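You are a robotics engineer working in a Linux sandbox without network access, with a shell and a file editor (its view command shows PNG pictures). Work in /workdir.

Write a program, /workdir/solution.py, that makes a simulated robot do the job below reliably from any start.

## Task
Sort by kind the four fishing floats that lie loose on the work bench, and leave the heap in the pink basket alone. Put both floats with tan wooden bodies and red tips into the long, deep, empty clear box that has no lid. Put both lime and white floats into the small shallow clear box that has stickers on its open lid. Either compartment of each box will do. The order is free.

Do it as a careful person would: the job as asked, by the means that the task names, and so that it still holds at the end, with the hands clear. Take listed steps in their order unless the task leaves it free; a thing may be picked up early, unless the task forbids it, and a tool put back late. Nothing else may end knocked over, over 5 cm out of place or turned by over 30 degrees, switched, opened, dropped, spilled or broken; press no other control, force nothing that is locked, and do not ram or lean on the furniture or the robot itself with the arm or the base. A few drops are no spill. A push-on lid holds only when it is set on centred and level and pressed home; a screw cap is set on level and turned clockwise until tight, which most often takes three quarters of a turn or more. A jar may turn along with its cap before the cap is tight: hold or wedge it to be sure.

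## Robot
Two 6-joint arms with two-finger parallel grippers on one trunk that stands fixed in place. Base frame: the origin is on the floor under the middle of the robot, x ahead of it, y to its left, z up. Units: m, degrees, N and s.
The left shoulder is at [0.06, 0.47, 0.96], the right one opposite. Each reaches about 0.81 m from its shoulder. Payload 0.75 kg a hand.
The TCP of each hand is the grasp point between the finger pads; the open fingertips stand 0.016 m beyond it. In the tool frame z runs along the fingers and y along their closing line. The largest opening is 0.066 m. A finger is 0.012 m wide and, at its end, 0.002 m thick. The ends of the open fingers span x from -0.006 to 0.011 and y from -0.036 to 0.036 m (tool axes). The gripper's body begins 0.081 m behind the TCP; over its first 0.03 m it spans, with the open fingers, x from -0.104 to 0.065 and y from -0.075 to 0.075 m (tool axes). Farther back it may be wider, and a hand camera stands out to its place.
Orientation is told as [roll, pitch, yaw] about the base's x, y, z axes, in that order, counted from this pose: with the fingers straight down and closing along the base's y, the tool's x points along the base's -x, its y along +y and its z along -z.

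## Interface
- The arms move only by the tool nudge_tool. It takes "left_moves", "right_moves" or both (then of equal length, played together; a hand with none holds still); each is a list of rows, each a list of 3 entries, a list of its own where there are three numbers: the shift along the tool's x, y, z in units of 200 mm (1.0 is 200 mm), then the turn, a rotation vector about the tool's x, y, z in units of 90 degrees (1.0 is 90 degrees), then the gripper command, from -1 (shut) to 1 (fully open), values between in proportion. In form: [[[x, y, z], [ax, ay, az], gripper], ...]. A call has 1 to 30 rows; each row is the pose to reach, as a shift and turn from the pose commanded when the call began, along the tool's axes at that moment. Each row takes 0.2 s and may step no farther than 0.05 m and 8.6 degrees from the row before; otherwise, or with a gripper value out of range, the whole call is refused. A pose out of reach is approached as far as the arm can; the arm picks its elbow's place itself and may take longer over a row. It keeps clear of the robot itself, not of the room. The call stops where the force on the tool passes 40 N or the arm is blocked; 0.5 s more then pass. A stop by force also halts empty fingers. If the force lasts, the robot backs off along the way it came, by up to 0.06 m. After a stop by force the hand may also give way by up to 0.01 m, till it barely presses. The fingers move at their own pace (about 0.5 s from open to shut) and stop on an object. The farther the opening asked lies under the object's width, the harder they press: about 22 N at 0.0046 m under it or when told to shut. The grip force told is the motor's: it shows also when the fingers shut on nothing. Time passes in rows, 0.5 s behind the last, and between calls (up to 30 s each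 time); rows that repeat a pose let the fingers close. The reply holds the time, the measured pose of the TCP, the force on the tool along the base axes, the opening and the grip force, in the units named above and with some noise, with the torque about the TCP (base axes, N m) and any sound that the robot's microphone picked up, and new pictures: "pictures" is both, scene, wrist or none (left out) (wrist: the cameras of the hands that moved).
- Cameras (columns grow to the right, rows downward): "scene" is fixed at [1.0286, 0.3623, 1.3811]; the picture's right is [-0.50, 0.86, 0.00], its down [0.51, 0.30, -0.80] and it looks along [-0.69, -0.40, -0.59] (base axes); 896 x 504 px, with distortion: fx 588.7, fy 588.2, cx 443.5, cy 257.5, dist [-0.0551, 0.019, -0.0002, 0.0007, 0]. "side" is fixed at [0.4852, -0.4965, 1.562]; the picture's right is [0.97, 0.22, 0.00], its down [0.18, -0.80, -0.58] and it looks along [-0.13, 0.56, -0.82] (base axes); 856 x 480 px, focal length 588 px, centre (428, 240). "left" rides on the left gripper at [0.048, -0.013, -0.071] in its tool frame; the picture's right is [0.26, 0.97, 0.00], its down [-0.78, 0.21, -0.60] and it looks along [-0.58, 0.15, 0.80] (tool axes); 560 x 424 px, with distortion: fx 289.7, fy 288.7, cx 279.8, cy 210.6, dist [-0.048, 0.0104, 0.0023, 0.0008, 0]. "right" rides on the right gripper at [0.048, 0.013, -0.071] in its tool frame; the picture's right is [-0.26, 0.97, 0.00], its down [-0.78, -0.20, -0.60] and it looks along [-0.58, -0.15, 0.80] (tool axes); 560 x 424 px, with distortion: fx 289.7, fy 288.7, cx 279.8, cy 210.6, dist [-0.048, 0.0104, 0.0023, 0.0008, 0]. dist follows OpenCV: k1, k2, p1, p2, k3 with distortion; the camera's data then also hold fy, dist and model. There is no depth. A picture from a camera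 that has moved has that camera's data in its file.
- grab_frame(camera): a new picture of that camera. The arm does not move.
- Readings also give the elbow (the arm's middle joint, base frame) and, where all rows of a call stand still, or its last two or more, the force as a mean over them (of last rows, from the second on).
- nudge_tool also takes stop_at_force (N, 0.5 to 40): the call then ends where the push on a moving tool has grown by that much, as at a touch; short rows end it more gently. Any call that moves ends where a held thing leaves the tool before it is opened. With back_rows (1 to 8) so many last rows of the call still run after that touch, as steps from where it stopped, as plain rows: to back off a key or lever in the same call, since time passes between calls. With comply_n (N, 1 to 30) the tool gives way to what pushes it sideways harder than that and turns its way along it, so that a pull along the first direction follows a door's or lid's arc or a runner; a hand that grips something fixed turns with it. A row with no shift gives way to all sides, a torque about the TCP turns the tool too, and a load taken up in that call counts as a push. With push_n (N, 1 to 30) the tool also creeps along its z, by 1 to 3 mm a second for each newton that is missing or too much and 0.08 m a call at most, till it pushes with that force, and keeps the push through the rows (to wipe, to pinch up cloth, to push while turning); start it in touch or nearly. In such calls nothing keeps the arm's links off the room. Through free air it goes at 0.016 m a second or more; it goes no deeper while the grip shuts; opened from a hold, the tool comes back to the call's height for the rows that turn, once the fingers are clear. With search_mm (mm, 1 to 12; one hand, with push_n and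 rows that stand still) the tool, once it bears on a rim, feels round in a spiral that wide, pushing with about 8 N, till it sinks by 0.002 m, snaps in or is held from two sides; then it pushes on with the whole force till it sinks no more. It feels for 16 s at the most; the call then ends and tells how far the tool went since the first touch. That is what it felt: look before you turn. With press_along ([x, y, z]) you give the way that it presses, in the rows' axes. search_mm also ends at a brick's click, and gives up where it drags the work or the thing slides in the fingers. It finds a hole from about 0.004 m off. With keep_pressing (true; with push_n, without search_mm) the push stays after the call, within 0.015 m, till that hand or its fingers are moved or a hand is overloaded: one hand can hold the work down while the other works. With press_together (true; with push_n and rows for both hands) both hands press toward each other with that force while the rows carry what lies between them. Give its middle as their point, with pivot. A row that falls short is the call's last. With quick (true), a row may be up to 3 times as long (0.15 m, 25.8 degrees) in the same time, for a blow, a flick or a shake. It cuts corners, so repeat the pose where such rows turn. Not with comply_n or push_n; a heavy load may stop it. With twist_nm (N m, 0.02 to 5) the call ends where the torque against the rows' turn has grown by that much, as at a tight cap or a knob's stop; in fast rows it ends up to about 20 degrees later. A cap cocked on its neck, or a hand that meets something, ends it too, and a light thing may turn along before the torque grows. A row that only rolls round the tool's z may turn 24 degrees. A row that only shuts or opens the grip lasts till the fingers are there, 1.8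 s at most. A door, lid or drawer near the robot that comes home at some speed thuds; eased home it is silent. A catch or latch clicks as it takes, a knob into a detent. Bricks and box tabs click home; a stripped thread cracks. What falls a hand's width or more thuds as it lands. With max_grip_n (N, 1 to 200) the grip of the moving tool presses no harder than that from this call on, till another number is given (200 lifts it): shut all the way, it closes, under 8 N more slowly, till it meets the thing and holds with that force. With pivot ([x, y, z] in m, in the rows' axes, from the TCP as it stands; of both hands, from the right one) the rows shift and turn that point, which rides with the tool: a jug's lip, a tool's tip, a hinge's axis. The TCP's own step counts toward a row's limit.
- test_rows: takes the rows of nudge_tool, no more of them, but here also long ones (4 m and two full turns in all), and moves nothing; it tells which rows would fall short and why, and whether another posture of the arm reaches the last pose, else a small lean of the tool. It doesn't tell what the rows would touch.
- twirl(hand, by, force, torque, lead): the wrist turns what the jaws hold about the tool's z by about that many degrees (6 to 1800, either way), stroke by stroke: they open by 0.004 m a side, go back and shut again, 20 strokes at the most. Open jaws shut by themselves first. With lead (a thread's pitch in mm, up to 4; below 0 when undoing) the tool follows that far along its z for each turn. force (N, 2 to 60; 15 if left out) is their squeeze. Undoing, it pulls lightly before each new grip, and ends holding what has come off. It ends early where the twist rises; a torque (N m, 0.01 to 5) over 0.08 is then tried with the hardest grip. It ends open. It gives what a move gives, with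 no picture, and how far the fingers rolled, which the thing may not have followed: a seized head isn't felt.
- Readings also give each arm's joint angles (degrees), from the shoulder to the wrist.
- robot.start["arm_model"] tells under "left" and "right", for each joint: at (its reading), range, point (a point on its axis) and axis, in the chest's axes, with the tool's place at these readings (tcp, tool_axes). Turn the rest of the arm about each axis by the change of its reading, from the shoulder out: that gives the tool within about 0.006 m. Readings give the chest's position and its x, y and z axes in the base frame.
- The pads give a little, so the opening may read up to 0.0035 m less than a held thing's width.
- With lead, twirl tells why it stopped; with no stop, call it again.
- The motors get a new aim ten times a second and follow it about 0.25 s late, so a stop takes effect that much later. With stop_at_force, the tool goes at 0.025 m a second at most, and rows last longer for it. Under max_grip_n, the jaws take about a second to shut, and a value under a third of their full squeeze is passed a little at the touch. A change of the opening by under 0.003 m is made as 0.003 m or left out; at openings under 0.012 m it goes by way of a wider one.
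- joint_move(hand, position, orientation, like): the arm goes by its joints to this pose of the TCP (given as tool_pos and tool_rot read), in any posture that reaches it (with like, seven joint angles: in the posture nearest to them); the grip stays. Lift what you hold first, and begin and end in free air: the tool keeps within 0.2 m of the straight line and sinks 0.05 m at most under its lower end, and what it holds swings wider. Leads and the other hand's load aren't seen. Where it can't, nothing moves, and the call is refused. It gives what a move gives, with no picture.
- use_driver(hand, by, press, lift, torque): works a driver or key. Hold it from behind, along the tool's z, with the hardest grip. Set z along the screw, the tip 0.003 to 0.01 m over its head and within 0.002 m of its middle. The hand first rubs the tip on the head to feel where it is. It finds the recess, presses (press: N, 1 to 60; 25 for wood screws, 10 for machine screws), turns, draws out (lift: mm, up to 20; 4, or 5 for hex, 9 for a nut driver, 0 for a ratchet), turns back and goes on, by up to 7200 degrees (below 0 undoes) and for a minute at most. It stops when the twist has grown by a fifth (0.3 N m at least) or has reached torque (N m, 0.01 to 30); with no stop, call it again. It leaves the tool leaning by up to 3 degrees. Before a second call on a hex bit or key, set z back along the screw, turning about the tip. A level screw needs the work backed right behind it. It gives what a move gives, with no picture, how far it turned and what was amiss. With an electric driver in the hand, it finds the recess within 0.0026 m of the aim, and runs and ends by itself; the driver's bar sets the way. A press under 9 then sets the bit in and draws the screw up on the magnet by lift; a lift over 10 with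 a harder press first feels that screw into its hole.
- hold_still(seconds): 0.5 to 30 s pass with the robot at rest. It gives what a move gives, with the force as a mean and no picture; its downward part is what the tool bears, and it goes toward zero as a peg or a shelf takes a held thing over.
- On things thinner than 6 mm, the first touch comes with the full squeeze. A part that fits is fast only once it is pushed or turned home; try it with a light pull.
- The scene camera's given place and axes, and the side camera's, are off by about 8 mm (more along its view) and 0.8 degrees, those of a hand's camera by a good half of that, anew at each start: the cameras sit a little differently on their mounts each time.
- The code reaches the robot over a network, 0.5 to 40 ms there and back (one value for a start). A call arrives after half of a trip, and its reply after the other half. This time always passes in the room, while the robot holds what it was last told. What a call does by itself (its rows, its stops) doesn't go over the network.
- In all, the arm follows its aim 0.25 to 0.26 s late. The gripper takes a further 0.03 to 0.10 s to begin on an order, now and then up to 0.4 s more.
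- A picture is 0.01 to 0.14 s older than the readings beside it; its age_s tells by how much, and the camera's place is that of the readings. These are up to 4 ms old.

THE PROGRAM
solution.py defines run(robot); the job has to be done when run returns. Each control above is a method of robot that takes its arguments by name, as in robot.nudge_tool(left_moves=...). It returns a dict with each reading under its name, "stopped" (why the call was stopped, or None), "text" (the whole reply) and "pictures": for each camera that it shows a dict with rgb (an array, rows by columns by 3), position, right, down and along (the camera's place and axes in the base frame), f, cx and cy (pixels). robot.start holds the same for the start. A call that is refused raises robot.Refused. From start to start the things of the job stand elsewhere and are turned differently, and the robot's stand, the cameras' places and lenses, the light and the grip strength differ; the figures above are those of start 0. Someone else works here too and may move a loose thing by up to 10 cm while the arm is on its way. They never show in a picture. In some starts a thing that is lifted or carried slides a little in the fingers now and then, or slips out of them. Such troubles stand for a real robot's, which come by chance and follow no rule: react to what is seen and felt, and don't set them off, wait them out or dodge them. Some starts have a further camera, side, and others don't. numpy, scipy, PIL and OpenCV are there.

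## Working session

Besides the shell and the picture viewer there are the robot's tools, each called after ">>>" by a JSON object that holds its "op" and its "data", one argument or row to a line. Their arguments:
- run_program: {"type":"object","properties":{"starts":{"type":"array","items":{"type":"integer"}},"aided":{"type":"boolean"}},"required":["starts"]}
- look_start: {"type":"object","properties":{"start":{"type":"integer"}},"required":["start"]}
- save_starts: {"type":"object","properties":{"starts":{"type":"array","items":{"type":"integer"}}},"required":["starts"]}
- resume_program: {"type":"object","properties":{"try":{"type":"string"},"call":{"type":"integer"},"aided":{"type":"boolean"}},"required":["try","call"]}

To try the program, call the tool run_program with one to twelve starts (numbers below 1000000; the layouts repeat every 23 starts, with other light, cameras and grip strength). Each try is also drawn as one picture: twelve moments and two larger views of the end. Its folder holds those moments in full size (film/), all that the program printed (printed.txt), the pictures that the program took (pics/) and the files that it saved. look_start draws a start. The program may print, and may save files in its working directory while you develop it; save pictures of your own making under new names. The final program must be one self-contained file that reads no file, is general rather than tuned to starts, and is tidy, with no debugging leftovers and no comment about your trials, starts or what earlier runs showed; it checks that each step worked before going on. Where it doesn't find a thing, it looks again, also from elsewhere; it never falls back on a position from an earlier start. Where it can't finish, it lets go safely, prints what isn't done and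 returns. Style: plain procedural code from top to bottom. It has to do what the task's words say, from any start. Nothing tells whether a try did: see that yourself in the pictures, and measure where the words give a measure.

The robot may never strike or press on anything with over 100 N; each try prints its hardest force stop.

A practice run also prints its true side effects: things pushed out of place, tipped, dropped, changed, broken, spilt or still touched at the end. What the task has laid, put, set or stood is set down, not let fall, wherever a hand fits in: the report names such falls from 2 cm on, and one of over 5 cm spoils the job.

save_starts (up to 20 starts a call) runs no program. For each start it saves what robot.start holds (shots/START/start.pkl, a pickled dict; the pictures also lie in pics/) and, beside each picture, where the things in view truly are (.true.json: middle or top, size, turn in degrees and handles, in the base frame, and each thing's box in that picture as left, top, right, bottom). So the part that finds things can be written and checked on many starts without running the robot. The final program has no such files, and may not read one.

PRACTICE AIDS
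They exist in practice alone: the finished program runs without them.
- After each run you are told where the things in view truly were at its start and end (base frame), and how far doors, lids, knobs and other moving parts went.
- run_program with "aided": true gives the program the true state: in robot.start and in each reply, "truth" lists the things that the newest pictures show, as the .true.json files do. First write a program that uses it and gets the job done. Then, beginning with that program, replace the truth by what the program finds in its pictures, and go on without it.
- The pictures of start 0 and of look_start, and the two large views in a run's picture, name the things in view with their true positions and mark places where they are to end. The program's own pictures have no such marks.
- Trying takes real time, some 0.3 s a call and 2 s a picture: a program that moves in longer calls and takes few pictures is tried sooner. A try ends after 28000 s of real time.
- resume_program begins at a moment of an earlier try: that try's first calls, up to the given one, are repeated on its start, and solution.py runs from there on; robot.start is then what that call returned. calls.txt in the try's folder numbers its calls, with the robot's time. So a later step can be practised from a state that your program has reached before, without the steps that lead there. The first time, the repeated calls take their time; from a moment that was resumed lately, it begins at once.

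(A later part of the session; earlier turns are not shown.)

```bash
cd /workdir && cat build.sh && wc -l src/*.py && cat src/p1.py src/p2.py
```

```text
#!/bin/bash
# ./build.sh [debug [hidden,cameras] | final]
cd /workdir; cat src/p[0-9].py > sol.py
if [ "$1" = debug ]; then cat sol.py <(sed "s/@HIDE@/$2/" src/debug.py) > solution.py; elif [ "$1" = final ]; then cp sol.py solution.py; fi
   91 src/debug.py
  308 src/p1.py
  525 src/p2.py
  165 src/p3.py
  213 src/p4.py
  335 src/p5.py
 1637 total
"""Sort the four loose fishing floats into their boxes.

The boxes are found by their bright rims, the floats by their colours. The rims and the hands' own
fingertips also calibrate the arms and cameras. Each float is pinched off the bench, carried low and
set down on the floor of its box; every step is checked by sight or by feel.
"""
import cv2
import numpy as np
from scipy.ndimage import gaussian_filter1d, maximum_filter, maximum_filter1d
from scipy.spatial.transform import Rotation

# ------------------------------------------------------------------ the things (metres, radians)

DEG = np.pi / 180
UP = np.array([0.0, 0.0, 1.0])
HANDS = ("left", "right")
BENCH = 0.76                                    # height of the bench top
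WORK_AREA = (0.20, 0.86, -0.48, 0.52)           # x and y limits of the bench within the arms' reach

# A box's x runs along it, with the divider across it; the open lid lies on its +y side.
BOXES = {
    "deep": {"half": np.array([0.108, 0.048]), "height": 0.062, "divider": 0.0, "lid": None},
    "shallow": {"half": np.array([0.063, 0.045]), "height": 0.030, "divider": 0.002, "lid": (0.047, 0.137)},
}
WALL = 0.002
BOX_FLOOR = 0.003
STICKERS = np.array([[0.0294, 0.094, 0.024], [-0.038, 0.0675, 0.024], [0.040, 0.065, 0.024]])

# Floats, in mm from the thickest place toward the antenna: radii, and the upper ends of the colours.
FLOATS = {
    "wooden": {
        "box": "deep",
        "at": [-27, -25, -20, -15, -10, -5, 0, 4, 7, 10, 12, 13.5, 27],
        "radius": [0.5, 2.4, 3.8, 4.7, 5.4, 5.9, 6.1, 6.1, 5.7, 4.5, 2.5, 1.2, 1.3],
        "bands": [(-1.5, "tan"), (4.5, "yellow"), (13.5, "red"), (18, "yellow"), (27, "red")],
    },
    "lime": {
        "box": "shallow",
        "at": [-21.5, -20, -16, -11, -6, 0, 6, 11, 14, 15.5, 29.5],
        "radius": [0.5, 2.2, 4.2, 5.6, 6.4, 6.7, 6.1, 4.6, 2.8, 1.3, 1.4],
        "bands": [(-10.3, "white"), (15.5, "lime"), (18, "white"), (23, "lime"), (29.5, "red")],
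    },
}
CHROMA = {"tan": (60, 45), "yellow": (140, 15), "red": (20, 165), "lime": (165, -18), "white": (0, 0)}  # G-B, R-G
FLOAT_RADIUS = 0.0064
FLOATS_OF_A_KIND = 2
LEAST_LIKENESS = 0.72                           # the correlation at which a patch of colour is taken for a float

# ------------------------------------------------------------------ the robot

JOINTS = [0, 1, 3, 4, 5, 6]                     # the readings that belong to real joints
FINGERS_DOWN = np.diag([-1.0, 1.0, -1.0])
FULL_OPENING = 0.066
WRIST_TO_TCP = 0.2
WRIST_REACH = 0.594                             # farthest the wrist is sent from the shoulder
EASY_REACH = 0.57                               # beyond it, friction blurs the motion and reads as a great force
PAD = np.array([0.004, 0.0, 0.011])             # where a float is pinched, in the tool frame
# Cross-sections of a finger: tool z, least and greatest x, inner and outer y beyond half the opening.
FINGER = np.array([
    [0.016, -0.001, 0.009, -0.001, 0.002],
    [0.003, -0.006, 0.012, 0.000, 0.008],
    [-0.017, -0.012, 0.017, 0.002, 0.017],
    [-0.037, -0.021, 0.024, 0.004, 0.026],
    [-0.052, -0.028, 0.029, 0.005, 0.028],
    [-0.081, -0.022, 0.022, 0.006, 0.028],
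])
# Bars across the gripper's underside, as tool x, z and half length: rail, hand camera, second housing.
BODY_BARS = [(-0.022, -0.081, 0.076), (0.0, -0.081, 0.076), (0.022, -0.081, 0.076),
             (0.031, -0.077, 0.016), (0.039, -0.074, 0.024), (0.047, -0.069, 0.024), (0.055, -0.065, 0.024),
             (0.065, -0.076, 0.024), (-0.04, -0.11, 0.02), (-0.055, -0.092, 0.026), (-0.073, -0.092, 0.026),
             (-0.091, -0.092, 0.026), (-0.11, -0.092, 0.026)]
BODY = np.array([(x, y, z) for x, z, half in BODY_BARS for y in np.linspace(-half, half, 2 + int(half / 0.008))])
# The slab that the arms stand on.
STAND = np.array([[-0.3, -0.7, 0.0], [0.2, 0.7, 0.835]])
# A finger's outline in its hand's camera: far root, far tip, near tip, near root.
FINGER_OUTLINE = np.array([[-14.0, 2.5, -26.4], [0.1, -1.3, 13.8], [9.5, -0.8, 15.1], [16.1, 12.3, -16.5]]) / 1000

# How far the command must lead each joint to turn it backward and forward, and what a metre of reach adds.
LEAD = np.array([[-0.15, 0.12, -0.74, -0.1, -0.22, -0.19], [0.15, 0.72, -0.02, 0.1, 0.18, 0.19]]) * DEG
LEAD_PER_METRE = np.array([[0, -5.5, 0, 0, 0, 0], [0, -2.0, 0, 0, 0, 0]]) * DEG
GRIP_FORCE = 14
LETTING_GO = 0.021                              # the opening at which a float is let go
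HANDOVER_COST = 7                               # in the planner's units, as is the next
TOO_AWKWARD = 30
TRAVEL_HEIGHT = BENCH + 0.11                    # of the TCP, clear of both boxes
PARKING = {"left": np.array([0.33, 0.42, 1.0]), "right": np.array([0.31, -0.40, 1.0])}
# Places on the bench that each hand looks at when something is missing.
LOOKOUTS = {"left": [(0.58, 0.16), (0.40, 0.10), (0.50, 0.33), (0.70, 0.30)],
            "right": [(0.50, -0.12), (0.34, -0.04), (0.42, -0.28), (0.64, -0.20)]}
ROUNDS = 22                                     # of looking for a float and moving it
PATIENCE = 6                                    # the same setback so many times running ends the job

# ------------------------------------------------------------------ the unknowns and how well they are known

MOUNT_SPREAD = np.r_[[0.0035] * 3, [0.5 * DEG] * 3]     # a hand camera's shift and turn
# An arm's joint offsets, the shift of its foot, and its camera's mount.
ARM_SPREAD = np.r_[[0.9 * DEG] * 3, [3.5 * DEG] * 3, 0.01, 0.01, 0.006, MOUNT_SPREAD]
CAMERA_SPREAD = np.r_[[0.007] * 3, [0.7 * DEG] * 3]
BOX_SPREAD = np.array([0.05, 0.05, 20 * DEG])
PLAY_SPREAD = np.r_[[0.0008] * 3, [0.2 * DEG] * 3]      # what a hand's pose is off by in a single picture
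SPREADS = {"left": ARM_SPREAD, "right": ARM_SPREAD, "scene": CAMERA_SPREAD, "side": CAMERA_SPREAD,
           "deep": BOX_SPREAD, "shallow": BOX_SPREAD, "play": PLAY_SPREAD}


class Setback(Exception):
    """A step that didn't work out; the job goes on from a fresh look."""


def new_world(start):
    """All that the program knows: estimates with their covariance, the readings and the commands."""
    ends = np.cumsum([len(s) for s in SPREADS.values()])
    spread = np.concatenate(list(SPREADS.values()))
    return {
        "slot": {name: np.arange(end - len(s), end) for (name, s), end in zip(SPREADS.items(), ends)},
        "x": np.zeros(len(spread)),
        "cov": np.diag(spread ** 2),
        "found": set(),
        "calibrated": set(),
        "floats": [],
        "phantoms": [],
        "picked at": [],
        "sorted": dict.fromkeys(FLOATS, 0),
        "model": start["arm_model"],
        "chest": np.array(start["chest position"]),
        "fixed": [name for name in ("scene", "side") if name in start["pictures"]],
        "reading": start,
        "arm": {hand: {"opening": FULL_OPENING, "held": None} for hand in HANDS},
        "rng": np.random.default_rng(1),
    }


def forget(world, name, value):
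    """Give an unknown a new value and take it as no better known than at first."""
    slot = world["slot"][name]
    world["x"][slot] = value
    world["cov"][slot, :] = world["cov"][:, slot] = 0
    world["cov"][slot, slot] = SPREADS[name] ** 2


def slopes(function, x, slots):
    """The derivatives of function(x) by the unknowns in slots."""
    base = function(x)
    columns = []
    for i in slots:
        shifted = x.copy()
        shifted[i] += 1e-5
        columns.append((function(shifted) - base) / 1e-5)
    return base, np.stack(columns, 1)


def absorb(world, misfit, names):
    """Robust, iterated Kalman update; misfit(x) gives measurement errors in units of their noise."""
    slots = np.concatenate([world["slot"][name] for name in names])
    before, cov = world["x"], world["cov"]
    x = before.copy()
    for turn in range(4):
        error, jacobian = slopes(misfit, x, slots)
        noise = 1 + error ** 2 if turn else np.ones(len(error))
        cross = cov[:, slots] @ jacobian.T
        gain = np.linalg.solve(jacobian @ cross[slots] + np.diag(noise), cross.T).T
        x = before + gain @ (jacobian @ (x - before)[slots] - error)
    cov = cov - gain @ cross.T
    world["x"], world["cov"] = x, (cov + cov.T) / 2


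# ------------------------------------------------------------------ geometry and kinematics

def turn_by(vector):
    return cv2.Rodrigues(np.asarray(vector, float))[0]


def turn_of(matrix):
    return Rotation.from_matrix(matrix).as_rotvec()


def wrap(angle):
    return (angle + np.pi) % (2 * np.pi) - np.pi


def unit(v):
    return v / (np.linalg.norm(v, axis=-1, keepdims=True) + 1e-12)


def level(yaw):
    """The level direction with this heading."""
    return np.stack([np.cos(yaw), np.sin(yaw), np.zeros_like(yaw)], -1)


def heading(v):
    return np.arctan2(v[..., 1], v[..., 0])


def tool_axes(yaw, roll=0.0, pitch=0.0):
    """Fingers down, then turned; roll is the slope of the closing line, pitch the lean about it."""
    angles = np.stack(np.broadcast_arrays(yaw, roll, pitch), -1)
    return Rotation.from_euler("ZXY", angles).as_matrix() @ FINGERS_DOWN


def arm_errors(world, hand, x=None):
    """An arm's joint offsets and the shift of its foot."""
    errors = (world["x"] if x is None else x)[world["slot"][hand]]
    return errors[:6], errors[6:9]


def shoulder(world, hand):
    return world["chest"] + world["model"][hand]["point"][1] + arm_errors(world, hand)[1]


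def forward(world, hand, q):
    """The TCP, the tool's axes and the Jacobian, as the robot reckons them from motor angles q."""
    model = world["model"][hand]
    axes, shift = np.eye(3), world["chest"]
    points, lines = [], []
    for i, angle in zip(JOINTS, q):
        point, line = np.array(model["point"][i]), unit(np.array(model["axis"][i]))
        points.append(axes @ point + shift)
        lines.append(axes @ line)
        axes = axes @ turn_by(line * (angle - model["at"][i] * DEG))
        shift = points[-1] - axes @ point
    tcp = axes @ model["tcp"] + shift
    u, _, v = np.linalg.svd(np.array(model["tool_axes"]).T)
    return tcp, axes @ u @ v, np.vstack([np.cross(lines, tcp - np.array(points)).T, np.transpose(lines)])


def inverse(world, hand, tcp, axes, seed):
    """The motor angles near seed at which the robot reckons this pose, or comes closest to it."""
    q = np.array(seed, float)
    for _ in range(40):
        at, turned, jacobian = forward(world, hand, q)
        error = np.r_[tcp - at, turn_of(axes @ turned.T)]
        if np.abs(error).max() < 2e-5:
            break
        step = np.linalg.solve(jacobian.T @ jacobian + 1e-5 * np.eye(6), jacobian.T @ error)
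        q += step / max(1.0, np.abs(step).max() / 0.3)
        q[2] = max(q[2], 20 * DEG)
    return q


def spin_of(world, hand, tcp, axes):
    """How far the tool is turned about the vertical from the arm's plane."""
    outward = heading(tcp - axes[..., 2] * WRIST_TO_TCP - shoulder(world, hand))
    own = np.arctan2(-axes[..., 1, 0] - axes[..., 0, 1], axes[..., 1, 1] - axes[..., 0, 0])
    return wrap(own - outward)


def pose_at(world, hand, q, x=None):
    """The true pose of the tool at motor angles q."""
    offsets, shift = arm_errors(world, hand, x)
    tcp, axes, _ = forward(world, hand, q + offsets)
    return tcp + shift, axes


def posture(world, hand, tcp, axes):
    """The motor angles for a true pose, with the elbow up and the wrist within its range."""
    side = 1 if hand == "right" else -1
    outward = heading(tcp - shoulder(world, hand))
    seed = [side * outward, 35 * DEG, 65 * DEG, 0, 65 * DEG, -side * spin_of(world, hand, tcp, axes)]
    offsets, shift = arm_errors(world, hand)
    return inverse(world, hand, tcp - shift, axes, seed) - offsets


def wrist_distance(world, hand, tcp, axes):
    return np.linalg.norm(tcp - axes[..., 2] * WRIST_TO_TCP - shoulder(world, hand), axis=-1)


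def read_pose(reading, hand):
    turned = Rotation.from_euler("xyz", reading[hand + "_tool_rot"], degrees=True).as_matrix()
    return np.array(reading[hand + "_tool_pos"]), turned @ FINGERS_DOWN


def read_joints(world, hand):
    """The motors' angles; the pose reading gives them more finely than the joint reading does."""
    rough = np.array(world["reading"][hand + "_joint angles"])[JOINTS] * DEG
    return inverse(world, hand, *read_pose(world["reading"], hand), rough)


def true_pose(world, hand):
    return pose_at(world, hand, read_joints(world, hand))


def finger_points(opening, z):
    """Points round both fingers' cross-sections at these tool z, as (finger, point, xyz)."""
    z = np.asarray(z, float)
    x0, x1, y0, y1 = (np.interp(-z, -FINGER[:, 0], FINGER[:, k]) for k in range(1, 5))
    one = np.concatenate([np.stack([x, y + opening / 2, z], 1) for x in (x0, (x0 + x1) / 2, x1) for y in (y0, y1)])
    return np.stack([one, one * [1, -1, 1]])


def float_balls(kind, centre, axis):
    """A float as a string of balls: their middles and radii."""
    at = np.linspace(FLOATS[kind]["at"][0] + 1, FLOATS[kind]["at"][-1] - 1, 11)
    return centre + np.outer(at, axis) / 1000, np.interp(at, FLOATS[kind]["at"], FLOATS[kind]["radius"]) / 1000


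def box_pose(world, box, x=None):
    """The middle of a box's foot and its axes."""
    px, py, yaw = (world["x"] if x is None else x)[world["slot"][box]]
    return np.array([px, py, BENCH]), turn_by(UP * yaw)


def box_holding(world, point):
    """The box that a point lies in or over, if any."""
    for box in sorted(world["found"]):
        origin, axes = box_pose(world, box)
        if (np.abs((point - origin) @ axes)[:2] < BOXES[box]["half"]).all():
            return box
    return None


# ------------------------------------------------------------------ cameras

def project(camera, points):
    local = (points - camera["position"]) @ camera["axes"]
    depth = np.maximum(local[..., 2], 1e-3)
    x, y = np.clip(local[..., 0] / depth, -1.6, 1.6), np.clip(local[..., 1] / depth, -1.6, 1.6)
    k1, k2, p1, p2, k3 = camera["dist"]
    r2 = x * x + y * y
    radial = 1 + r2 * (k1 + r2 * (k2 + r2 * k3))
    bent = np.stack([x * radial + 2 * p1 * x * y + p2 * (r2 + 2 * x * x),
                     y * radial + p1 * (r2 + 2 * y * y) + 2 * p2 * x * y], -1)
    return bent * camera["focal"] + camera["centre"]


def sample(image, pixels, outside=0.0):
    """The image's values at any array of pixel positions."""
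    flat = pixels.reshape(-1, 2).astype(np.float32)
    padded = np.vstack([flat, np.zeros((-len(flat) % 1024, 2), np.float32)]).reshape(-1, 1024, 2)
    values = cv2.remap(image, padded, None, cv2.INTER_LINEAR, borderValue=(outside,) * 4)
    return values.reshape((-1,) + image.shape[2:])[:len(flat)].reshape(pixels.shape[:-1] + image.shape[2:])
< truncated lines 342-564 >
...None] + 0.22 * ring), np.nan).mean(1)
    outer = np.median(sample(shot["grey"], project(camera, STICKERS[:, None] + ring), np.nan), 1)
    return float(np.nan_to_num(np.tanh(np.maximum(np.log((inner + 25) / (outer + 25)), 0) / 0.1)).sum())


def haze_strength(shot, camera, box):
    """How much paler, from -1 to 1, a box's silhouette is inside than outside."""
    (x, y), height, lid = (BOXES[box][key] for key in ("half", "height", "lid"))
    corners = [(a, b, c) for a in (-x, x) for b in (-y, y) for c in (0, height)]
    corners += [(a, lid[1], height) for a in (-x, x)] if lid else []
    hull = cv2.convexHull(project(camera, np.array(corners)).astype(np.float32))[:, 0]
    millimetre = camera["focal"][0] / np.linalg.norm(camera["position"]) / 1000
    middles, spans, _ = cut_up(list(zip(hull, np.roll(hull, -1, 0))), 10 * millimetre)
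    steps = np.array([4, 6, 8])[:, None, None] * millimetre * unit(spans[:, ::-1] * [1, -1])
    inner, outer = (sample(shot["grey"], middles + side * steps, np.nan).mean(0) for side in (-1, 1))
    paler = np.tanh(np.log((inner + 25) / (outer + 25)) / 0.12) * sample(shot["clear"], middles)
    return float(np.nan_to_num(paler).mean())


def extra_score(shot, camera, box):
    """What speaks for a box besides its rim."""
    return 30 * haze_strength(shot, camera, box) + (3 * sticker_strength(shot, camera) if BOXES[box]["lid"] else 0)


def match_box(world, shot, box, camera, cov):
    """Align a box's rim near where the camera, given in the box's frame, would show it."""
    camera = align_outline(world, shot, camera, rim_outline(box), cov)
    trace = trace_outline(shot, camera, rim_outline(box))
    trace["score"] = (trace["score"] + extra_score(shot, camera, box)) / (len(rim_outline(box)[0]) + 30)
    return dict(trace, camera=camera)


def match_known_box(world, shot, box):
    """Trace a box where it is expected, searching as widely as the estimates leave open."""
    camera = box_camera(world, shot, box)

    def change(x):
        other = box_camera(world, shot, box, x)
        return np.r_[other["position"], turn_of(other["axes"] @ camera["axes"].T)]

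    slots = np.concatenate([world["slot"][name] for name in (shot["name"], box, "play")])
    jacobian = slopes(change, world["x"], slots)[1]
    return match_box(world, shot, box, camera, 2 * jacobian @ world["cov"][np.ix_(slots, slots)] @ jacobian.T)


def box_guesses(shot, camera, box, area):
    """The few poses (x, y, yaw) in an area at which the most of a box's rim lies on bright lines."""
    cell, bins = 0.0015, 12
    margin = 0.15
    wide = (area[0] - margin, area[1] + margin, area[2] - margin, area[3] + margin)
    grid, pixels = plan_view(camera, wide, BENCH + BOXES[box]["height"], cell)
    grain = cell * camera["focal"][0] / max(camera["position"][2] - BENCH, 0.05)
    top = sample(cv2.GaussianBlur(shot["grey"], (0, 0), 0.25 * grain), pixels)
    clear = cv2.erode(sample(shot["clear"], pixels), np.ones((5, 5)))
    ridges = []
    for direction in level(np.arange(bins) * np.pi / bins)[:, :2]:
        def strip(shift):
            spots = 8 + np.linspace(-3.5, 3.5, 15)[:, None] * direction + shift * direction[::-1] * [-1, 1]
            kernel = np.prod(np.maximum(1 - np.abs(np.dstack(np.meshgrid(range(17), range(17)))[:, :, None] - spots), 0), 3)
            return cv2.filter2D(top, -1, kernel.mean(2))
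        ridge = ridge_strength(strip(0), strip(-2.4), strip(2.4)) * clear
        ridges.append(cv2.GaussianBlur(cv2.dilate(ridge.astype(np.float32), np.ones((4, 4))), (0, 0), 1)[::2, ::2].copy())
    middles, spans, _ = rim_outline(box)
    rim = round(margin / cell / 2)
    rows, columns = ridges[0].shape[0] - 2 * rim, ridges[0].shape[1] - 2 * rim
    guesses = []
    for yaw in np.arange(0, 360 if BOXES[box]["lid"] else 180, 3) * DEG:
        cells = np.rint(middles @ turn_by(UP * yaw).T / (2 * cell)).astype(int) + rim
        kinds = np.rint((heading(spans) + yaw) / np.pi * bins).astype(int) % bins
        score = np.zeros((rows, columns), np.float32)
        for (i, j, _), k in zip(cells, kinds):
            score += ridges[k][j:j + rows, i:i + columns]
        peaks = np.argwhere((score == cv2.dilate(score, np.ones((15, 15)))) & (score > 0.5 * score.max()))
        for j, i in sorted(peaks, key=lambda peak: -score[tuple(peak)])[:4]:
            guesses.append((score[j, i], np.r_[grid[2 * (j + rim), 2 * (i + rim), :2], yaw]))
    guesses = [(score + extra_score(shot, camera_in(camera, pose), box), pose)
               for score, pose in sorted(guesses, key=lambda guess: -guess[0])[:120]]
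    chosen = []
    for _, pose in sorted(guesses, key=lambda guess: -guess[0]):
        if all(np.hypot(*(pose - other)[:2]) > 0.02 or abs(np.sin(pose[2] - other[2])) > 0.1 for other in chosen):
            chosen.append(pose)
    return chosen[:4]


def search_box(world, shot, box, area):
    """The best trace of a box anywhere in an area, with the box's pose."""
    camera = camera_of(world, shot)
    tilt = 3.5 * DEG if shot["name"] in set(HANDS) - world["calibrated"] else 0.0
    best = {"score": 0.0, "count": 0, "expected": 0}
    for pose in box_guesses(shot, camera, box, area):
        local = camera_in(camera, pose)
        swings = np.c_[np.cross(np.eye(3), local["position"]), np.eye(3)] * np.c_[[tilt, tilt, 2 * DEG]]
        cov = np.diag(np.r_[0.003, 0.003, 0.005, [0.25 * DEG] * 3] ** 2) + swings.T @ swings
        trace = match_box(world, shot, box, local, cov)
        axes = camera["axes"] @ trace["camera"]["axes"].T
        trace["pose"] = np.r_[(camera["position"] - axes @ trace["camera"]["position"])[:2], heading(axes[:, 0])]
        best = max(best, trace, key=lambda t: t["score"])
    return best


def is_whole_box(trace):
    """Whether a trace is good enough to tell by itself where a box stands."""
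    return trace["score"] > 0.55 and bears_out(trace)


def bears_out(trace):
    """Whether a trace confirms a box at the place where it was expected."""
    return trace["count"] >= max(10, 0.6 * trace["expected"]) and trace["crossed"] >= 2


def absorb_box(world, shot, box, trace):
    if "pose" in trace:
        forget(world, box, trace["pose"])
        world["found"].add(box)
    absorb(world, lambda x: trace_misfit(trace, box_camera(world, shot, box, x)), [shot["name"], box, "play"])


def observe_box(world, shot, box):
    """Update a box from a shot, looking around for it if it isn't plainly in its place."""
    trace = match_known_box(world, shot, box)
    if trace["expected"] < 15:
        return False
    if trace["count"] < 0.85 * trace["expected"]:
        other = search_box(world, shot, box, around(box_pose(world, box)[0], 0.16))
        if is_whole_box(other) and other["score"] > trace["score"] + 0.08:
            trace = other
    if not bears_out(trace):
        return False
    absorb_box(world, shot, box, trace)
    return True


# ------------------------------------------------------------------ finding the floats

def float_pattern(kind):
    """Spots on and beside a float: along, across and toward the viewer (m), and their chroma."""
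    shape = FLOATS[kind]
    spots, colours = [], []
    for at in np.arange(shape["at"][0] - 5, shape["at"][-1] + 5, 2.0):
        on = shape["at"][0] < at < shape["at"][-1]
        radius = np.interp(at, shape["at"], shape["radius"]) if on else 0.0
        colour = CHROMA[next(name for end, name in shape["bands"] if at < end)] if on else (0, 0)
        for share in (-0.72, 0, 0.72) if radius > 2.5 else (0,):
            spots.append((at, share * radius, np.sqrt(1 - share ** 2) * radius))
            colours.append(colour)
        for gap in (1.8, 4.5):
            spots += [(at, radius + gap, 0), (at, -radius - gap, 0)]
            colours += [(0, 0), (0, 0)]
    return np.array(spots) / 1000, np.array(colours, np.float32)


def float_likeness(shot, camera, kind, centres, directions):
    """For each pose tried, how well a float's colours correlate with the picture, and how strong they are."""
    spots, colours = float_pattern(kind)
    across = unit(np.cross(camera["position"] - centres, directions))
    frames = np.stack([directions, across, np.cross(directions, across)], 1)
    pixels = project(camera, centres[:, None] + spots @ frames)
    weight = (sample(shot["clear"], pixels) > 0.99)[..., None].astype(np.float32)
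    count = weight.sum(1, keepdims=True) + 1e-6
    seen = sample(shot["chroma"], pixels)
    seen = (seen - (seen * weight).sum(1, keepdims=True) / count) * weight
    wanted = (colours - (colours * weight).sum(1, keepdims=True) / count) * weight
    product, power = (seen * wanted).sum((1, 2)), (wanted ** 2).sum((1, 2)) + 1e-6
    shown = power / ((colours - colours.mean(0)) ** 2).sum()
    likeness = product / np.sqrt(power * ((seen ** 2).sum((1, 2)) + 1e-6))
    return likeness * np.minimum(1, 0.4 + shown) * (0.9 + 0.1 * np.minimum(shown, 1)), product / power


def refine(world, score, tries, spread, rounds, strains=6, brood=15, shrink=0.65):
    """Random search: the best tries (rows of parameters) are each bred with ever smaller changes."""
    scores = score(tries)
    order = np.argsort(-scores)[:strains]
    tries, scores = tries[order], scores[order]
    for k in range(rounds):
        young = tries[:, None] + world["rng"].normal(size=(len(tries), brood, len(spread))) * spread * shrink ** k
        marks = score(young.reshape(-1, len(spread))).reshape(len(tries), brood)
        better = marks.max(1) > scores
        tries[better] = young[np.arange(len(tries)), marks.argmax(1)][better]
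        scores = np.maximum(scores, marks.max(1))
    order = np.argsort(-scores)
    return tries[order], scores[order]


def fit_lying_float(world, shot, camera, kind, spot):
    """The float of a kind that best explains a patch of colour at spot, lying level at its height."""
    def likeness(tries):
        centres = np.c_[tries[:, :2], np.full(len(tries), spot[2])]
        return float_likeness(shot, camera, kind, centres, level(tries[:, 2]))

    grid = np.meshgrid(np.arange(0, 360, 20) * DEG, [-0.007, -0.002, 0.003, 0.009], [-0.0035, 0, 0.0035])
    yaws, along, across = (values.reshape(-1, 1) for values in grid)
    tries = np.c_[spot[:2] + along * np.c_[np.cos(yaws), np.sin(yaws)] + across * np.c_[-np.sin(yaws), np.cos(yaws)], yaws]
    rough = likeness(tries)[0]
    if rough.max() < 0.4:
        return {"likeness": rough.max()}
    turned = np.cos(tries[:, 2] - tries[rough.argmax(), 2]) < 0
    tries = np.vstack([tries[side][np.argsort(-rough[side])[:3]] for side in (turned, ~turned)])
    tries, scores = refine(world, lambda t: likeness(t)[0], tries, np.array([0.002, 0.002, 8 * DEG]), 7, 6, 24)
    best, score = tries[0], float(scores[0])
    return {"kind": kind, "centre": np.r_[best[:2], spot[2]], "yaw": best[2], "likeness": score,
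            "strength": float(likeness(best[None])[1][0])}


def masked(shot, camera, one):
    """A shot without what a float covers in it."""
    clear = shot["clear"].copy()
    middles, sizes = float_balls(one["kind"], one["centre"], level(one["yaw"]))
    scale = camera["focal"][0] / np.linalg.norm(one["centre"] - camera["position"])
    pixels = np.rint(project(camera, middles)).astype(int).tolist()
    for a, b, size in zip(pixels, pixels[1:], (sizes[1:] + sizes[:-1]) / 2):
        cv2.line(clear, a, b, 0, max(1, round(2 * size * scale)))
    return dict(shot, clear=clear)


def fit_patch(world, shot, camera, spot):
    """The float that explains a patch of colour, or the two that do if they lie side by side."""
    def fit(view, spots):
        return max((fit_lying_float(world, view, camera, kind, at) for kind in FLOATS for at in spots),
                   key=lambda one: one["likeness"])

    single = fit(shot, [spot])
    if single["likeness"] < 0.5:
        return []
    aside = 2 * FLOAT_RADIUS * level(single["yaw"] + 90 * DEG)
    pair = [single, fit(masked(shot, camera, single), [single["centre"] + aside, single["centre"] - aside])]
    for _ in range(3):
        if pair[1]["likeness"] > 0.5:
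            pair = [pair[1], fit(masked(shot, camera, pair[1]), [pair[0]["centre"]])]
    if min(one["likeness"] for one in pair) > max(single["likeness"] - 0.03, LEAST_LIKENESS):
        if min(one["strength"] for one in pair) > 0.5 * max(one["strength"] for one in pair):
            return pair
    return [single]


def see_floats(world, shot, area):
    """The floats that a shot shows in an area, on the bench or on the floor of a box."""
    camera = camera_of(world, shot)
    grid, pixels = plan_view(camera, area, BENCH + FLOAT_RADIUS, 0.002)
    colour = sample(shot["chroma"], pixels).sum(2) * sample(shot["clear"], pixels)
    patch = cv2.GaussianBlur(colour, (0, 0), 1.5) - cv2.GaussianBlur(colour, (0, 0), 6)
    peaks = np.argwhere((patch == maximum_filter(patch, 9)) & (patch > 10))
    floats = []
    for j, i in sorted(peaks, key=lambda peak: -patch[tuple(peak)])[:40]:
        if all(np.linalg.norm(grid[j, i] - one["centre"]) > 0.01 for one in floats):
            floats += [one for one in fit_patch(world, shot, camera, grid[j, i])
                       if one["likeness"] > LEAST_LIKENESS and one["strength"] > 0.12]
    for one in floats:
        sight = one["centre"] - camera["position"]
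        if box_holding(world, one["centre"] + sight * BOX_FLOOR / sight[2]):
            one["centre"] = one["centre"] + sight * BOX_FLOOR / sight[2]
        one["blur"] = sight @ sight / abs(sight[2]) / camera["focal"][0] / one["likeness"] ** 4
    return distinct(floats, 0.009)


def distinct(floats, apart):
    """The floats, without second and less sharp sightings of the same one."""
    kept = []
    for one in sorted(floats, key=lambda f: f["blur"]):
        if all(np.linalg.norm(one["centre"] - other["centre"]) > apart for other in kept):
            kept.append(one)
    return kept


def see_held_float(world, shot, held):
    """How the float lies in the fingers now, in the tool frame; None if the picture doesn't tell."""
    camera = mounted_camera(world, shot, world["x"])
    unmasked = dict(shot, clear=np.ones_like(shot["clear"]))

    def poses(tries):
        centres = np.c_[tries[:, 0], np.zeros(len(tries)), tries[:, 1]]
        return centres, unit(np.c_[np.cos(tries[:, 2]), tries[:, 3], np.sin(tries[:, 2])])

    def score(tries):
        strain = (((tries - expected) / [0.02, 0.008, 20 * DEG, 0.4]) ** 2).sum(1)
        return float_likeness(unmasked, camera, held["kind"], *poses(tries))[0] - 0.05 * strain

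    expected = np.array([held["centre"][0], held["centre"][2], np.arctan2(held["axis"][2], held["axis"][0]), 0])
    spread = np.array([0.005, 0.002, 15 * DEG, 0.05])
    tries, scores = refine(world, score, expected + world["rng"].normal(size=(400, 4)) * spread, spread / 2, 7, 4, 30)
    centres, directions = poses(tries)
    return dict(held, centre=centres[0], axis=directions[0], likeness=scores[0]) if scores[0] > 0.6 else None
```

```bash
cd /workdir && cat src/p3.py src/p4.py
```

```text
# ------------------------------------------------------------------ moving the arms

def leads(world, hand, q):
    """By how much the commands must lead the motors, against weight and friction, going backward and forward."""
    tcp, axes, _ = forward(world, hand, q)
    return LEAD + LEAD_PER_METRE * np.linalg.norm((tcp - 0.13 * axes[:, 2] - shoulder(world, hand))[:2])


def take_over(robot, world):
    """Command the poses that the arms rest in, since all rows count from the commanded poses."""
    for hand in HANDS:
        arm = world["arm"][hand]
        arm["aim"] = arm["command"] = read_joints(world, hand)
        command = arm["aim"] + leads(world, hand, arm["aim"]).mean(0)
        tcp, axes, _ = forward(world, hand, command)
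        angles = Rotation.from_matrix(axes @ FINGERS_DOWN).as_euler("xyz", degrees=True)
        try:
            world["reading"] = robot.joint_move(hand=hand, position=tcp.tolist(), orientation=angles.tolist(),
                                                like=list(world["reading"][hand + "_joint angles"]))
            arm["command"] = command
        except robot.Refused as refusal:
            print("the", hand, "arm goes on from its measured pose:", refusal)


def send(robot, world, hand, commands, **options):
    """Play a series of commanded motor angles as rows; gives why they were stopped, if they were."""
    arm = world["arm"][hand]
    grip = 2 * arm["opening"] / FULL_OPENING - 1
    for first in range(0, len(commands), 24):
        chunk = commands[first:first + 24]
        tcp, axes, _ = forward(world, hand, arm["command"])
        poses = [forward(world, hand, q) for q in chunk]
        rows = [[((at - tcp) @ axes / 0.2).tolist(), (turn_of(axes.T @ turned) / (90 * DEG)).tolist(), float(grip)]
                for at, turned, _ in poses]
        world["reading"] = reply = robot.nudge_tool(**{hand + "_moves": rows}, **options)
        arm["command"] = chunk[-1]
        if reply["stopped"]:
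            take_over(robot, world)
            return reply["stopped"]
    return None


def commands_for(world, hand, aims):
    """The commands that lead the motors through the aims against their friction, slowly at a stretched elbow."""
    arm = world["arm"][hand]
    commands = [arm["command"]]
    for before, aim in zip([arm["aim"]] + aims, aims):
        backward, onward = leads(world, hand, aim)
        kept = np.clip(commands[-1] - before, backward, onward)
        command = aim + np.where(np.abs(aim - before) < 0.02 * DEG, kept, np.where(aim > before, onward, backward))
        (a, a_axes, _), (b, b_axes, _) = forward(world, hand, commands[-1]), forward(world, hand, command)
        flexing = abs(command[2] - commands[-1][2]) * (min(aim[2], before[2]) < 45 * DEG)
        rows = 1 + int(max(np.linalg.norm(b - a) / 0.04, np.linalg.norm(turn_of(a_axes.T @ b_axes)) / (7.2 * DEG),
                           flexing / (0.8 * DEG)))
        commands += list(np.linspace(commands[-1], command, rows + 1)[1:])
    return commands[1:] + commands[-1:]


def drive(robot, world, hand, aims):
    """Move through these motor angles. On a stretched arm friction alone may trip the force limit; then it goes on."""
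    arm = world["arm"][hand]
    for _ in range(5):
        stopped = send(robot, world, hand, commands_for(world, hand, aims))
        if not stopped:
            arm["aim"] = aims[-1]
            return
        if "force" not in stopped or wrist_distance(world, hand, *true_pose(world, hand)) < EASY_REACH - 0.03:
            break
        nearest = np.abs(np.array(aims) - arm["aim"]).sum(1).argmin()
        aims = aims[min(nearest + 1, len(aims) - 1):]
    raise Setback(stopped)


def relax(robot, world, hand):
    """Rest the arm where it is, so that it presses on nothing."""
    arm = world["arm"][hand]
    arm["aim"] = read_joints(world, hand)
    rest = arm["aim"] + leads(world, hand, arm["aim"]).mean(0)
    send(robot, world, hand, list(np.linspace(arm["command"], rest, 4)[1:]))


def set_fingers(robot, world, hand, opening):
    arm = world["arm"][hand]
    arm["opening"] = opening
    if all(send(robot, world, hand, [arm["command"]] * 3, max_grip_n=GRIP_FORCE) for _ in range(3)):
        raise Setback(f"the {hand} fingers keep being stopped")


def is_holding(world, hand):
    return world["arm"][hand]["opening"] == 0 and 0.003 < world["reading"][hand + "_width"] < 0.018


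def line(world, hand, start, end):
    """Poses from start to end, easing in and out, with the wrist on a straight course over the bench."""
    q0, q1 = posture(world, hand, *start), posture(world, hand, *end)
    pace = 0.014 if min(start[0][2], end[0][2]) < TRAVEL_HEIGHT - 0.01 else 0.028
    count = 2 + int(1.3 * max(np.linalg.norm(end[0] - start[0]) / pace, np.abs(q1 - q0).max() / (6 * DEG)))
    even = np.arange(1, count + 1) / count
    poses = []
    for share in 0.4 * even + 0.6 * even ** 2 * (3 - 2 * even):
        axes = pose_at(world, hand, q0 + share * (q1 - q0))[1]
        swing = (axes[:, 2] - (1 - share) * start[1][:, 2] - share * end[1][:, 2]) * [WRIST_TO_TCP, WRIST_TO_TCP, 0]
        poses.append((start[0] + share * (end[0] - start[0]) + swing, axes))
    return poses


def lean_to_reach(world, hand, pose, pivot, reach):
    """A pose, leaned outward about a pivot as far as it takes to bring the wrist within reach."""
    step = turn_by(unit(np.cross(pivot - shoulder(world, hand), UP)) * DEG)
    tcp, axes = pose
    for _ in range(55):
        if wrist_distance(world, hand, tcp, axes) <= reach:
            break
        tcp, axes = pivot + step @ (tcp - pivot), step @ axes
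    return tcp, axes


def above(pose, height):
    return pose[0] + UP * height, pose[1]


def raised(world, hand, pose, height):
    """The pose straight above the given one, unless that is at this height already."""
    tcp = np.r_[pose[0][:2], max(pose[0][2], height)]
    return lean_to_reach(world, hand, (tcp, pose[1]), tcp, WRIST_REACH + 0.003)


def follow(robot, world, hand, corners):
    """Move through these poses, from where the hand is."""
    corners = [pose_at(world, hand, world["arm"][hand]["aim"])] + corners
    poses = [pose for a, b in zip(corners, corners[1:]) for pose in line(world, hand, a, b)]
    drive(robot, world, hand, [posture(world, hand, *pose) for pose in poses])
    if np.linalg.norm(true_pose(world, hand)[0] - pose_at(world, hand, world["arm"][hand]["aim"])[0]) > 0.012:
        take_over(robot, world)
        raise Setback(f"the {hand} hand hasn't got to where it was sent")


def travel(robot, world, hand, goal, height=TRAVEL_HEIGHT):
    """Go up to a safe height, across, and down to the goal."""
    here = true_pose(world, hand)
    corners = [raised(world, hand, here, height)] if here[0][2] < height - 0.005 else []
    corners += [raised(world, hand, goal, height)] if goal[0][2] < height - 0.005 else []
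    follow(robot, world, hand, corners + [goal])


def lower(robot, world, hand, goal):
    """Go on straight down to a pose in short steps, until something holds the hand up; gives the way left."""
    short = true_pose(world, hand)[0][2] - goal[0][2]
    planned = pose_at(world, hand, world["arm"][hand]["aim"])[0][2] - goal[0][2]
    while planned > 0.0005:
        step = min(planned, np.clip(0.3 * planned, 0.0025, 0.009))
        planned -= step
        drive(robot, world, hand, [posture(world, hand, *above(goal, planned))])
        before, short = short, true_pose(world, hand)[0][2] - goal[0][2]
        if short - planned > 0.004 and before - short < 0.4 * step:
            relax(robot, world, hand)
            break
    return short


def park(robot, world, hand):
    goal = PARKING[hand], tool_axes(heading(PARKING[hand] - shoulder(world, hand)))
    if np.linalg.norm(true_pose(world, hand)[0] - goal[0]) > 0.06:
        travel(robot, world, hand, goal)

# ------------------------------------------------------------------ planning where the hand fits

def finger_balls(opening, z, held):
    """For each opening, points on the fingers and in a float that they hold, and the points' radii."""
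    apart = opening[:, None, None, None] * [[[0, 0.5, 0]], [[0, -0.5, 0]]]
    points = (finger_points(0, z) + apart).reshape(len(opening), -1, 3)
    radii = np.zeros(points.shape[1])
    if held:
        middles, sizes = float_balls(held["kind"], held["centre"], held["axis"])
        points = np.concatenate([points, np.broadcast_to(middles, (len(opening),) + middles.shape)], 1)
        radii = np.r_[radii, sizes]
    return points, radii


def drop_below(axes, opening, held):
    """How far the lowest point of the fingers, or of what they hold, lies under the TCP."""
    points, radii = finger_balls(opening, FINGER[:2, 0], held)
    return (radii - (points * axes[:, None, 2]).sum(2)).max(1)


def block_distance(points, low, high):
    """The distance of points, given as (pose, xyz, point), to a block; negative inside it."""
    beyond = np.maximum(low[:, None] - points, points - high[:, None])
    return np.sqrt((np.maximum(beyond, 0) ** 2).sum(1)) + np.minimum(beyond.max(1), 0)


def wall_room(box, along, across):
    """How far a place in a compartment, measured from the box's middle, is from the nearest wall."""
    x, y = BOXES[box]["half"]
    return np.minimum(np.minimum(along - 0.001, x - along), y - np.abs(across)) - WALL


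def clearance(world, tcp, axes, opening, held=None, inside=None):
    """For each pose, the room between the hand and the things around; the fingers may be inside one box."""
    local, radii = finger_balls(opening, np.r_[np.arange(0.016, -0.045, -0.007), -0.052, -0.065], held)
    fingers, body = tcp[..., None] + axes @ local.transpose(0, 2, 1), tcp[..., None] + axes @ BODY.T
    gaps = [body[:, 2] - BENCH - 0.014, block_distance(body, *STAND)]
    for box in world["found"]:
        origin, turned = box_pose(world, box)
        if np.linalg.norm(tcp - origin, axis=1).min() > 0.3:
            continue
        (x, y), height, lid = (BOXES[box][key] for key in ("half", "height", "lid"))
        block = np.array([-x, -y, -1]), np.array([x, lid[1] if lid else y, height])
        gaps.append(block_distance(turned.T @ (body - origin[:, None]), *block))
        points = turned.T @ (fingers - origin[:, None])
        if box == inside:
            wall = wall_room(box, points[:, 0] * np.sign(points[:, 0, :1]), points[:, 1])
            above = points[:, 2] - height
            gaps.append(np.where((wall > 0) & (above > 0), np.hypot(wall, above), np.maximum(wall, above)) - radii)
        else:
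            gaps.append(block_distance(points, *block) - radii)
    low = local[0, :, 2] + radii > 0
    for other in world["floats"]:
        if np.linalg.norm(tcp - other["centre"], axis=1).min() < 0.09:
            for middle, size in zip(*float_balls(other["kind"], other["centre"], level(other["yaw"]))):
                apart = np.sqrt(((fingers[:, :, low] - middle[:, None]) ** 2).sum(1)) - size - radii[low]
                gaps.append(0.005 + 0.6 * apart)                # brushing a float matters less
    return np.min([gap.min(1) for gap in gaps], 0)


def excess(value, limit, scale):
    return (np.maximum(value - limit, 0) / scale) ** 2


def pose_cost(world, hand, tcp, axes, opening, held, inside):
    """How awkward each pose is, with the way straight down to it; under 1 or so is easy."""
    above = np.c_[tcp[:, :2], np.full(len(tcp), TRAVEL_HEIGHT)]
    reach = np.maximum(wrist_distance(world, hand, tcp, axes), wrist_distance(world, hand, above, axes))
    spin = np.abs(spin_of(world, hand, tcp, axes))
    room = clearance(world, tcp, axes, opening, held, inside)
    return (excess(reach, WRIST_REACH - 0.001, 0.001) + excess(reach, EASY_REACH, 0.011)
            + excess(spin, 135 * DEG, 2 * DEG) + excess(spin, 0, 240 * DEG)
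            + excess(-room, -0.008, 0.002) + excess(-room, -0.022, 0.014)
            + excess(np.arccos(-axes[:, 2, 2].clip(-1, 1)), 0, 35 * DEG))


def cheapest(world, costs, low, high, near):
    """The parameters within bounds that cost least; where near is given, those close to it."""
    span = np.subtract(high, low)

    def score(tries):
        strayed = 0 if near is None else (((tries - near) / (0.1 * span)) ** 2).sum(1)
        return -costs(tries.clip(low, high))[0] - (((tries - tries.clip(low, high)) / span) ** 2).sum(1) - strayed

    if near is None:
        tries = refine(world, score, world["rng"].uniform(low, high, (2000, len(span))), 0.08 * span, 9, 24, 14, 0.82)[0]
    else:
        tries = np.array([near] * 4)
    best = refine(world, score, tries, 0.035 * span, 14, 4, 40, 0.84)[0][0].clip(low, high)
    cost, tcp, axes = (value[0] for value in costs(best[None]))
    return {"cost": float(cost), "pose": (tcp, axes), "choice": best}


def leaning_axes(world, hand, points, spin, sideways, outward):
    """Tool axes for fingertips at these points, leaning outward as told, or farther if reach calls for it."""
    away = points - shoulder(world, hand)
    distance, lever = np.hypot(away[:, 0], away[:, 1]), WRIST_TO_TCP + PAD[2]
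    for height in (BENCH + 0.01, TRAVEL_HEIGHT - 0.01):
        under = shoulder(world, hand)[2] - height
        slant = np.hypot(distance, under)
        sine = (slant ** 2 + lever ** 2 - (WRIST_REACH - 0.001) ** 2) / (2 * lever * np.cos(sideways) * slant)
        outward = np.maximum(outward, np.arcsin(sine.clip(-1, 1)) - np.arctan2(under, distance))
    leaned = Rotation.from_euler("ZYX", np.c_[heading(away), -outward, sideways]).as_matrix()
    return leaned @ tool_axes(spin)


def plan_grasp(world, hand, target, flip, near=None):
    """The pose in which the open fingertips stand on either side of a float, touching what it lies on."""
    inside = box_holding(world, target["centre"])

    def costs(tries):
        skew, roll, pitch, opening = tries.T
        axes = tool_axes(target["yaw"] + flip + skew, roll, pitch)
        rise = drop_below(axes, opening, None) - FLOAT_RADIUS + axes[:, 2, 0] * PAD[0]
        depth = rise / -axes[:, 2, 2]
        tcp = target["centre"] - axes[..., 0] * PAD[0] - axes[..., 2] * depth[:, None]
        bite = FINGER[0, 0] - depth
        leeway = (opening - 2 * FLOAT_RADIUS / np.cos(skew) - 0.01 * np.abs(np.tan(skew))) / 2
        cost = excess(-bite, -0.0058, 0.0012) + excess(-leeway, -0.008, 0.0025) + excess(np.abs(skew), 0, 20 * DEG)
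        return cost + pose_cost(world, hand, tcp, axes, opening, None, inside), tcp, axes

    plan = cheapest(world, costs, [-40 * DEG, -25 * DEG, -42 * DEG, 0.019], [40 * DEG, 25 * DEG, 42 * DEG, 0.034], near)
    tcp, axes = plan["pose"]
    lie = level(target["yaw"]) @ axes * [1, 0, 1]
    held = {"kind": target["kind"], "centre": (target["centre"] - tcp) @ axes, "axis": unit(lie)}
    return dict(plan, hand=hand, flip=flip, opening=plan["choice"][3], held=held)


def plan_release(world, hand, held, box, spot=None, near=None):
    """The pose in which to let a float go: low over the floor of a box, or else on the bench at a spot.

    On the bench it is laid so that it points at the other arm, which can then lean along it.
    """
    origin, turned = box_pose(world, box) if box else (np.r_[spot[:2], BENCH], np.eye(3))
    x, y = BOXES[box]["half"] - 0.014 if box else (0.003, 0.003)
    floor = BENCH + (BOX_FLOOR if box else 0)

    def costs(tries):
        points, opening = origin + tries[:, 3:5] @ turned.T[:2], np.full(len(tries), LETTING_GO)
        axes = leaning_axes(world, hand, points, *tries.T[:3])
        offset = axes @ held["centre"]
        tcp = points - offset
        tcp[:, 2] = floor + drop_below(axes, opening, held) + tries[:, 5]
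        fall = tcp[:, 2] + offset[:, 2] - floor - FLOAT_RADIUS
        cost = excess(fall, 0, 0.008 if box else 0.004) + excess(fall, 0.013, 0.0015)
        yaw = heading(axes @ held["axis"])
        if box:
            for end in FLOATS[held["kind"]]["at"][0], FLOATS[held["kind"]]["at"][-1]:
                lying = tries[:, 3:5] + (level(yaw) @ turned)[:, :2] * end / 1000
                cost = cost + excess(-wall_room(box, lying[:, 0] * np.sign(tries[:, 3]), lying[:, 1]), -0.004, 0.003)
        else:
            cost = cost + (np.sin(yaw - heading(origin - shoulder(world, other_hand(hand)))) / 0.4) ** 2
        return cost + pose_cost(world, hand, tcp, axes, opening, held, box), tcp, axes

    low, high = [-140 * DEG, -20 * DEG, -10 * DEG, -x, -y, 0.001], [140 * DEG, 20 * DEG, 42 * DEG, x, y, 0.02]
    plans = [cheapest(world, costs, low, high, near)]
    while near is None and len(plans) < 4 and 5 < min(plan["cost"] for plan in plans) < TOO_AWKWARD * 2:
        plans.append(cheapest(world, costs, low, high, None))
    plan = min(plans, key=lambda one: one["cost"])
    tcp, axes = plan["pose"]
    return dict(plan, box=box, spot=spot, fall=(tcp + axes @ held["centre"])[2] - floor - FLOAT_RADIUS)


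def other_hand(hand):
    return HANDS[1 - HANDS.index(hand)]


def plan_handover(world, hand, held, origin):
    """Where to lay a float down for the other hand: between the places that are known to be on the bench."""
    other, home = other_hand(hand), FLOATS[held["kind"]]["box"]
    places = np.array([origin] + world["picked at"] + [box_pose(world, box)[0] for box in sorted(world["found"])])
    spots = world["rng"].dirichlet(np.full(len(places), 0.4), 300) @ places
    spots[:, 2] = BENCH + FLOAT_RADIUS
    upright = np.broadcast_to(FINGERS_DOWN, (len(spots), 3, 3))
    rough = excess(-clearance(world, spots + UP * 0.01, upright, np.full(len(spots), 0.03)), -0.025, 0.006)
    rough += sum(excess(wrist_distance(world, h, spots, upright), EASY_REACH, 0.04) for h in HANDS)
    rough += excess(np.linalg.norm(spots - origin, axis=1), 0, 0.1)
    plans = []
    for spot in spots[np.argsort(rough)[:3]]:
        laid = {"kind": held["kind"], "centre": spot, "yaw": heading(spot - shoulder(world, other))}
        release, grasp = plan_release(world, hand, held, None, spot), plan_grasp(world, other, laid, 0.0)
        onward = grasp["cost"] + plan_release(world, other, grasp["held"], home)["cost"]
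        plans.append(dict(release, cost=release["cost"] + onward + HANDOVER_COST))
    return min(plans, key=lambda plan: plan["cost"])


def plan_transfer(world, target):
    """The grasp, by either hand and either way round, and the release that bring a float on most easily."""
    home = FLOATS[target["kind"]]["box"]
    grasps = sorted((plan_grasp(world, hand, target, flip) for hand in HANDS for flip in (0.0, np.pi)),
                    key=lambda plan: plan["cost"])
    best, least = None, np.inf
    for handover in (False, True):
        for grasp in grasps:
            if grasp["cost"] + handover * (HANDOVER_COST + 3) < least:
                hand, held = grasp["hand"], grasp["held"]
                release = (plan_handover(world, hand, held, target["centre"]) if handover
                           else plan_release(world, hand, held, home))
                if grasp["cost"] + release["cost"] < least:
                    best, least = (grasp, release), grasp["cost"] + release["cost"]
    return best


def carry_height(world, hand, goal, held):
    """The least height of the TCP at which a float can be carried to above a goal."""
    here = true_pose(world, hand)
    for height in np.arange(BENCH + 0.06, TRAVEL_HEIGHT + 0.015, 0.005):
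        poses = line(world, hand, raised(world, hand, here, height), raised(world, hand, goal, height))
        tcp, axes = (np.array(part) for part in zip(*poses))
        if clearance(dict(world, floats=[]), tcp, axes, np.full(len(tcp), LETTING_GO), held).min() > 0.015:
            break
    return height
```

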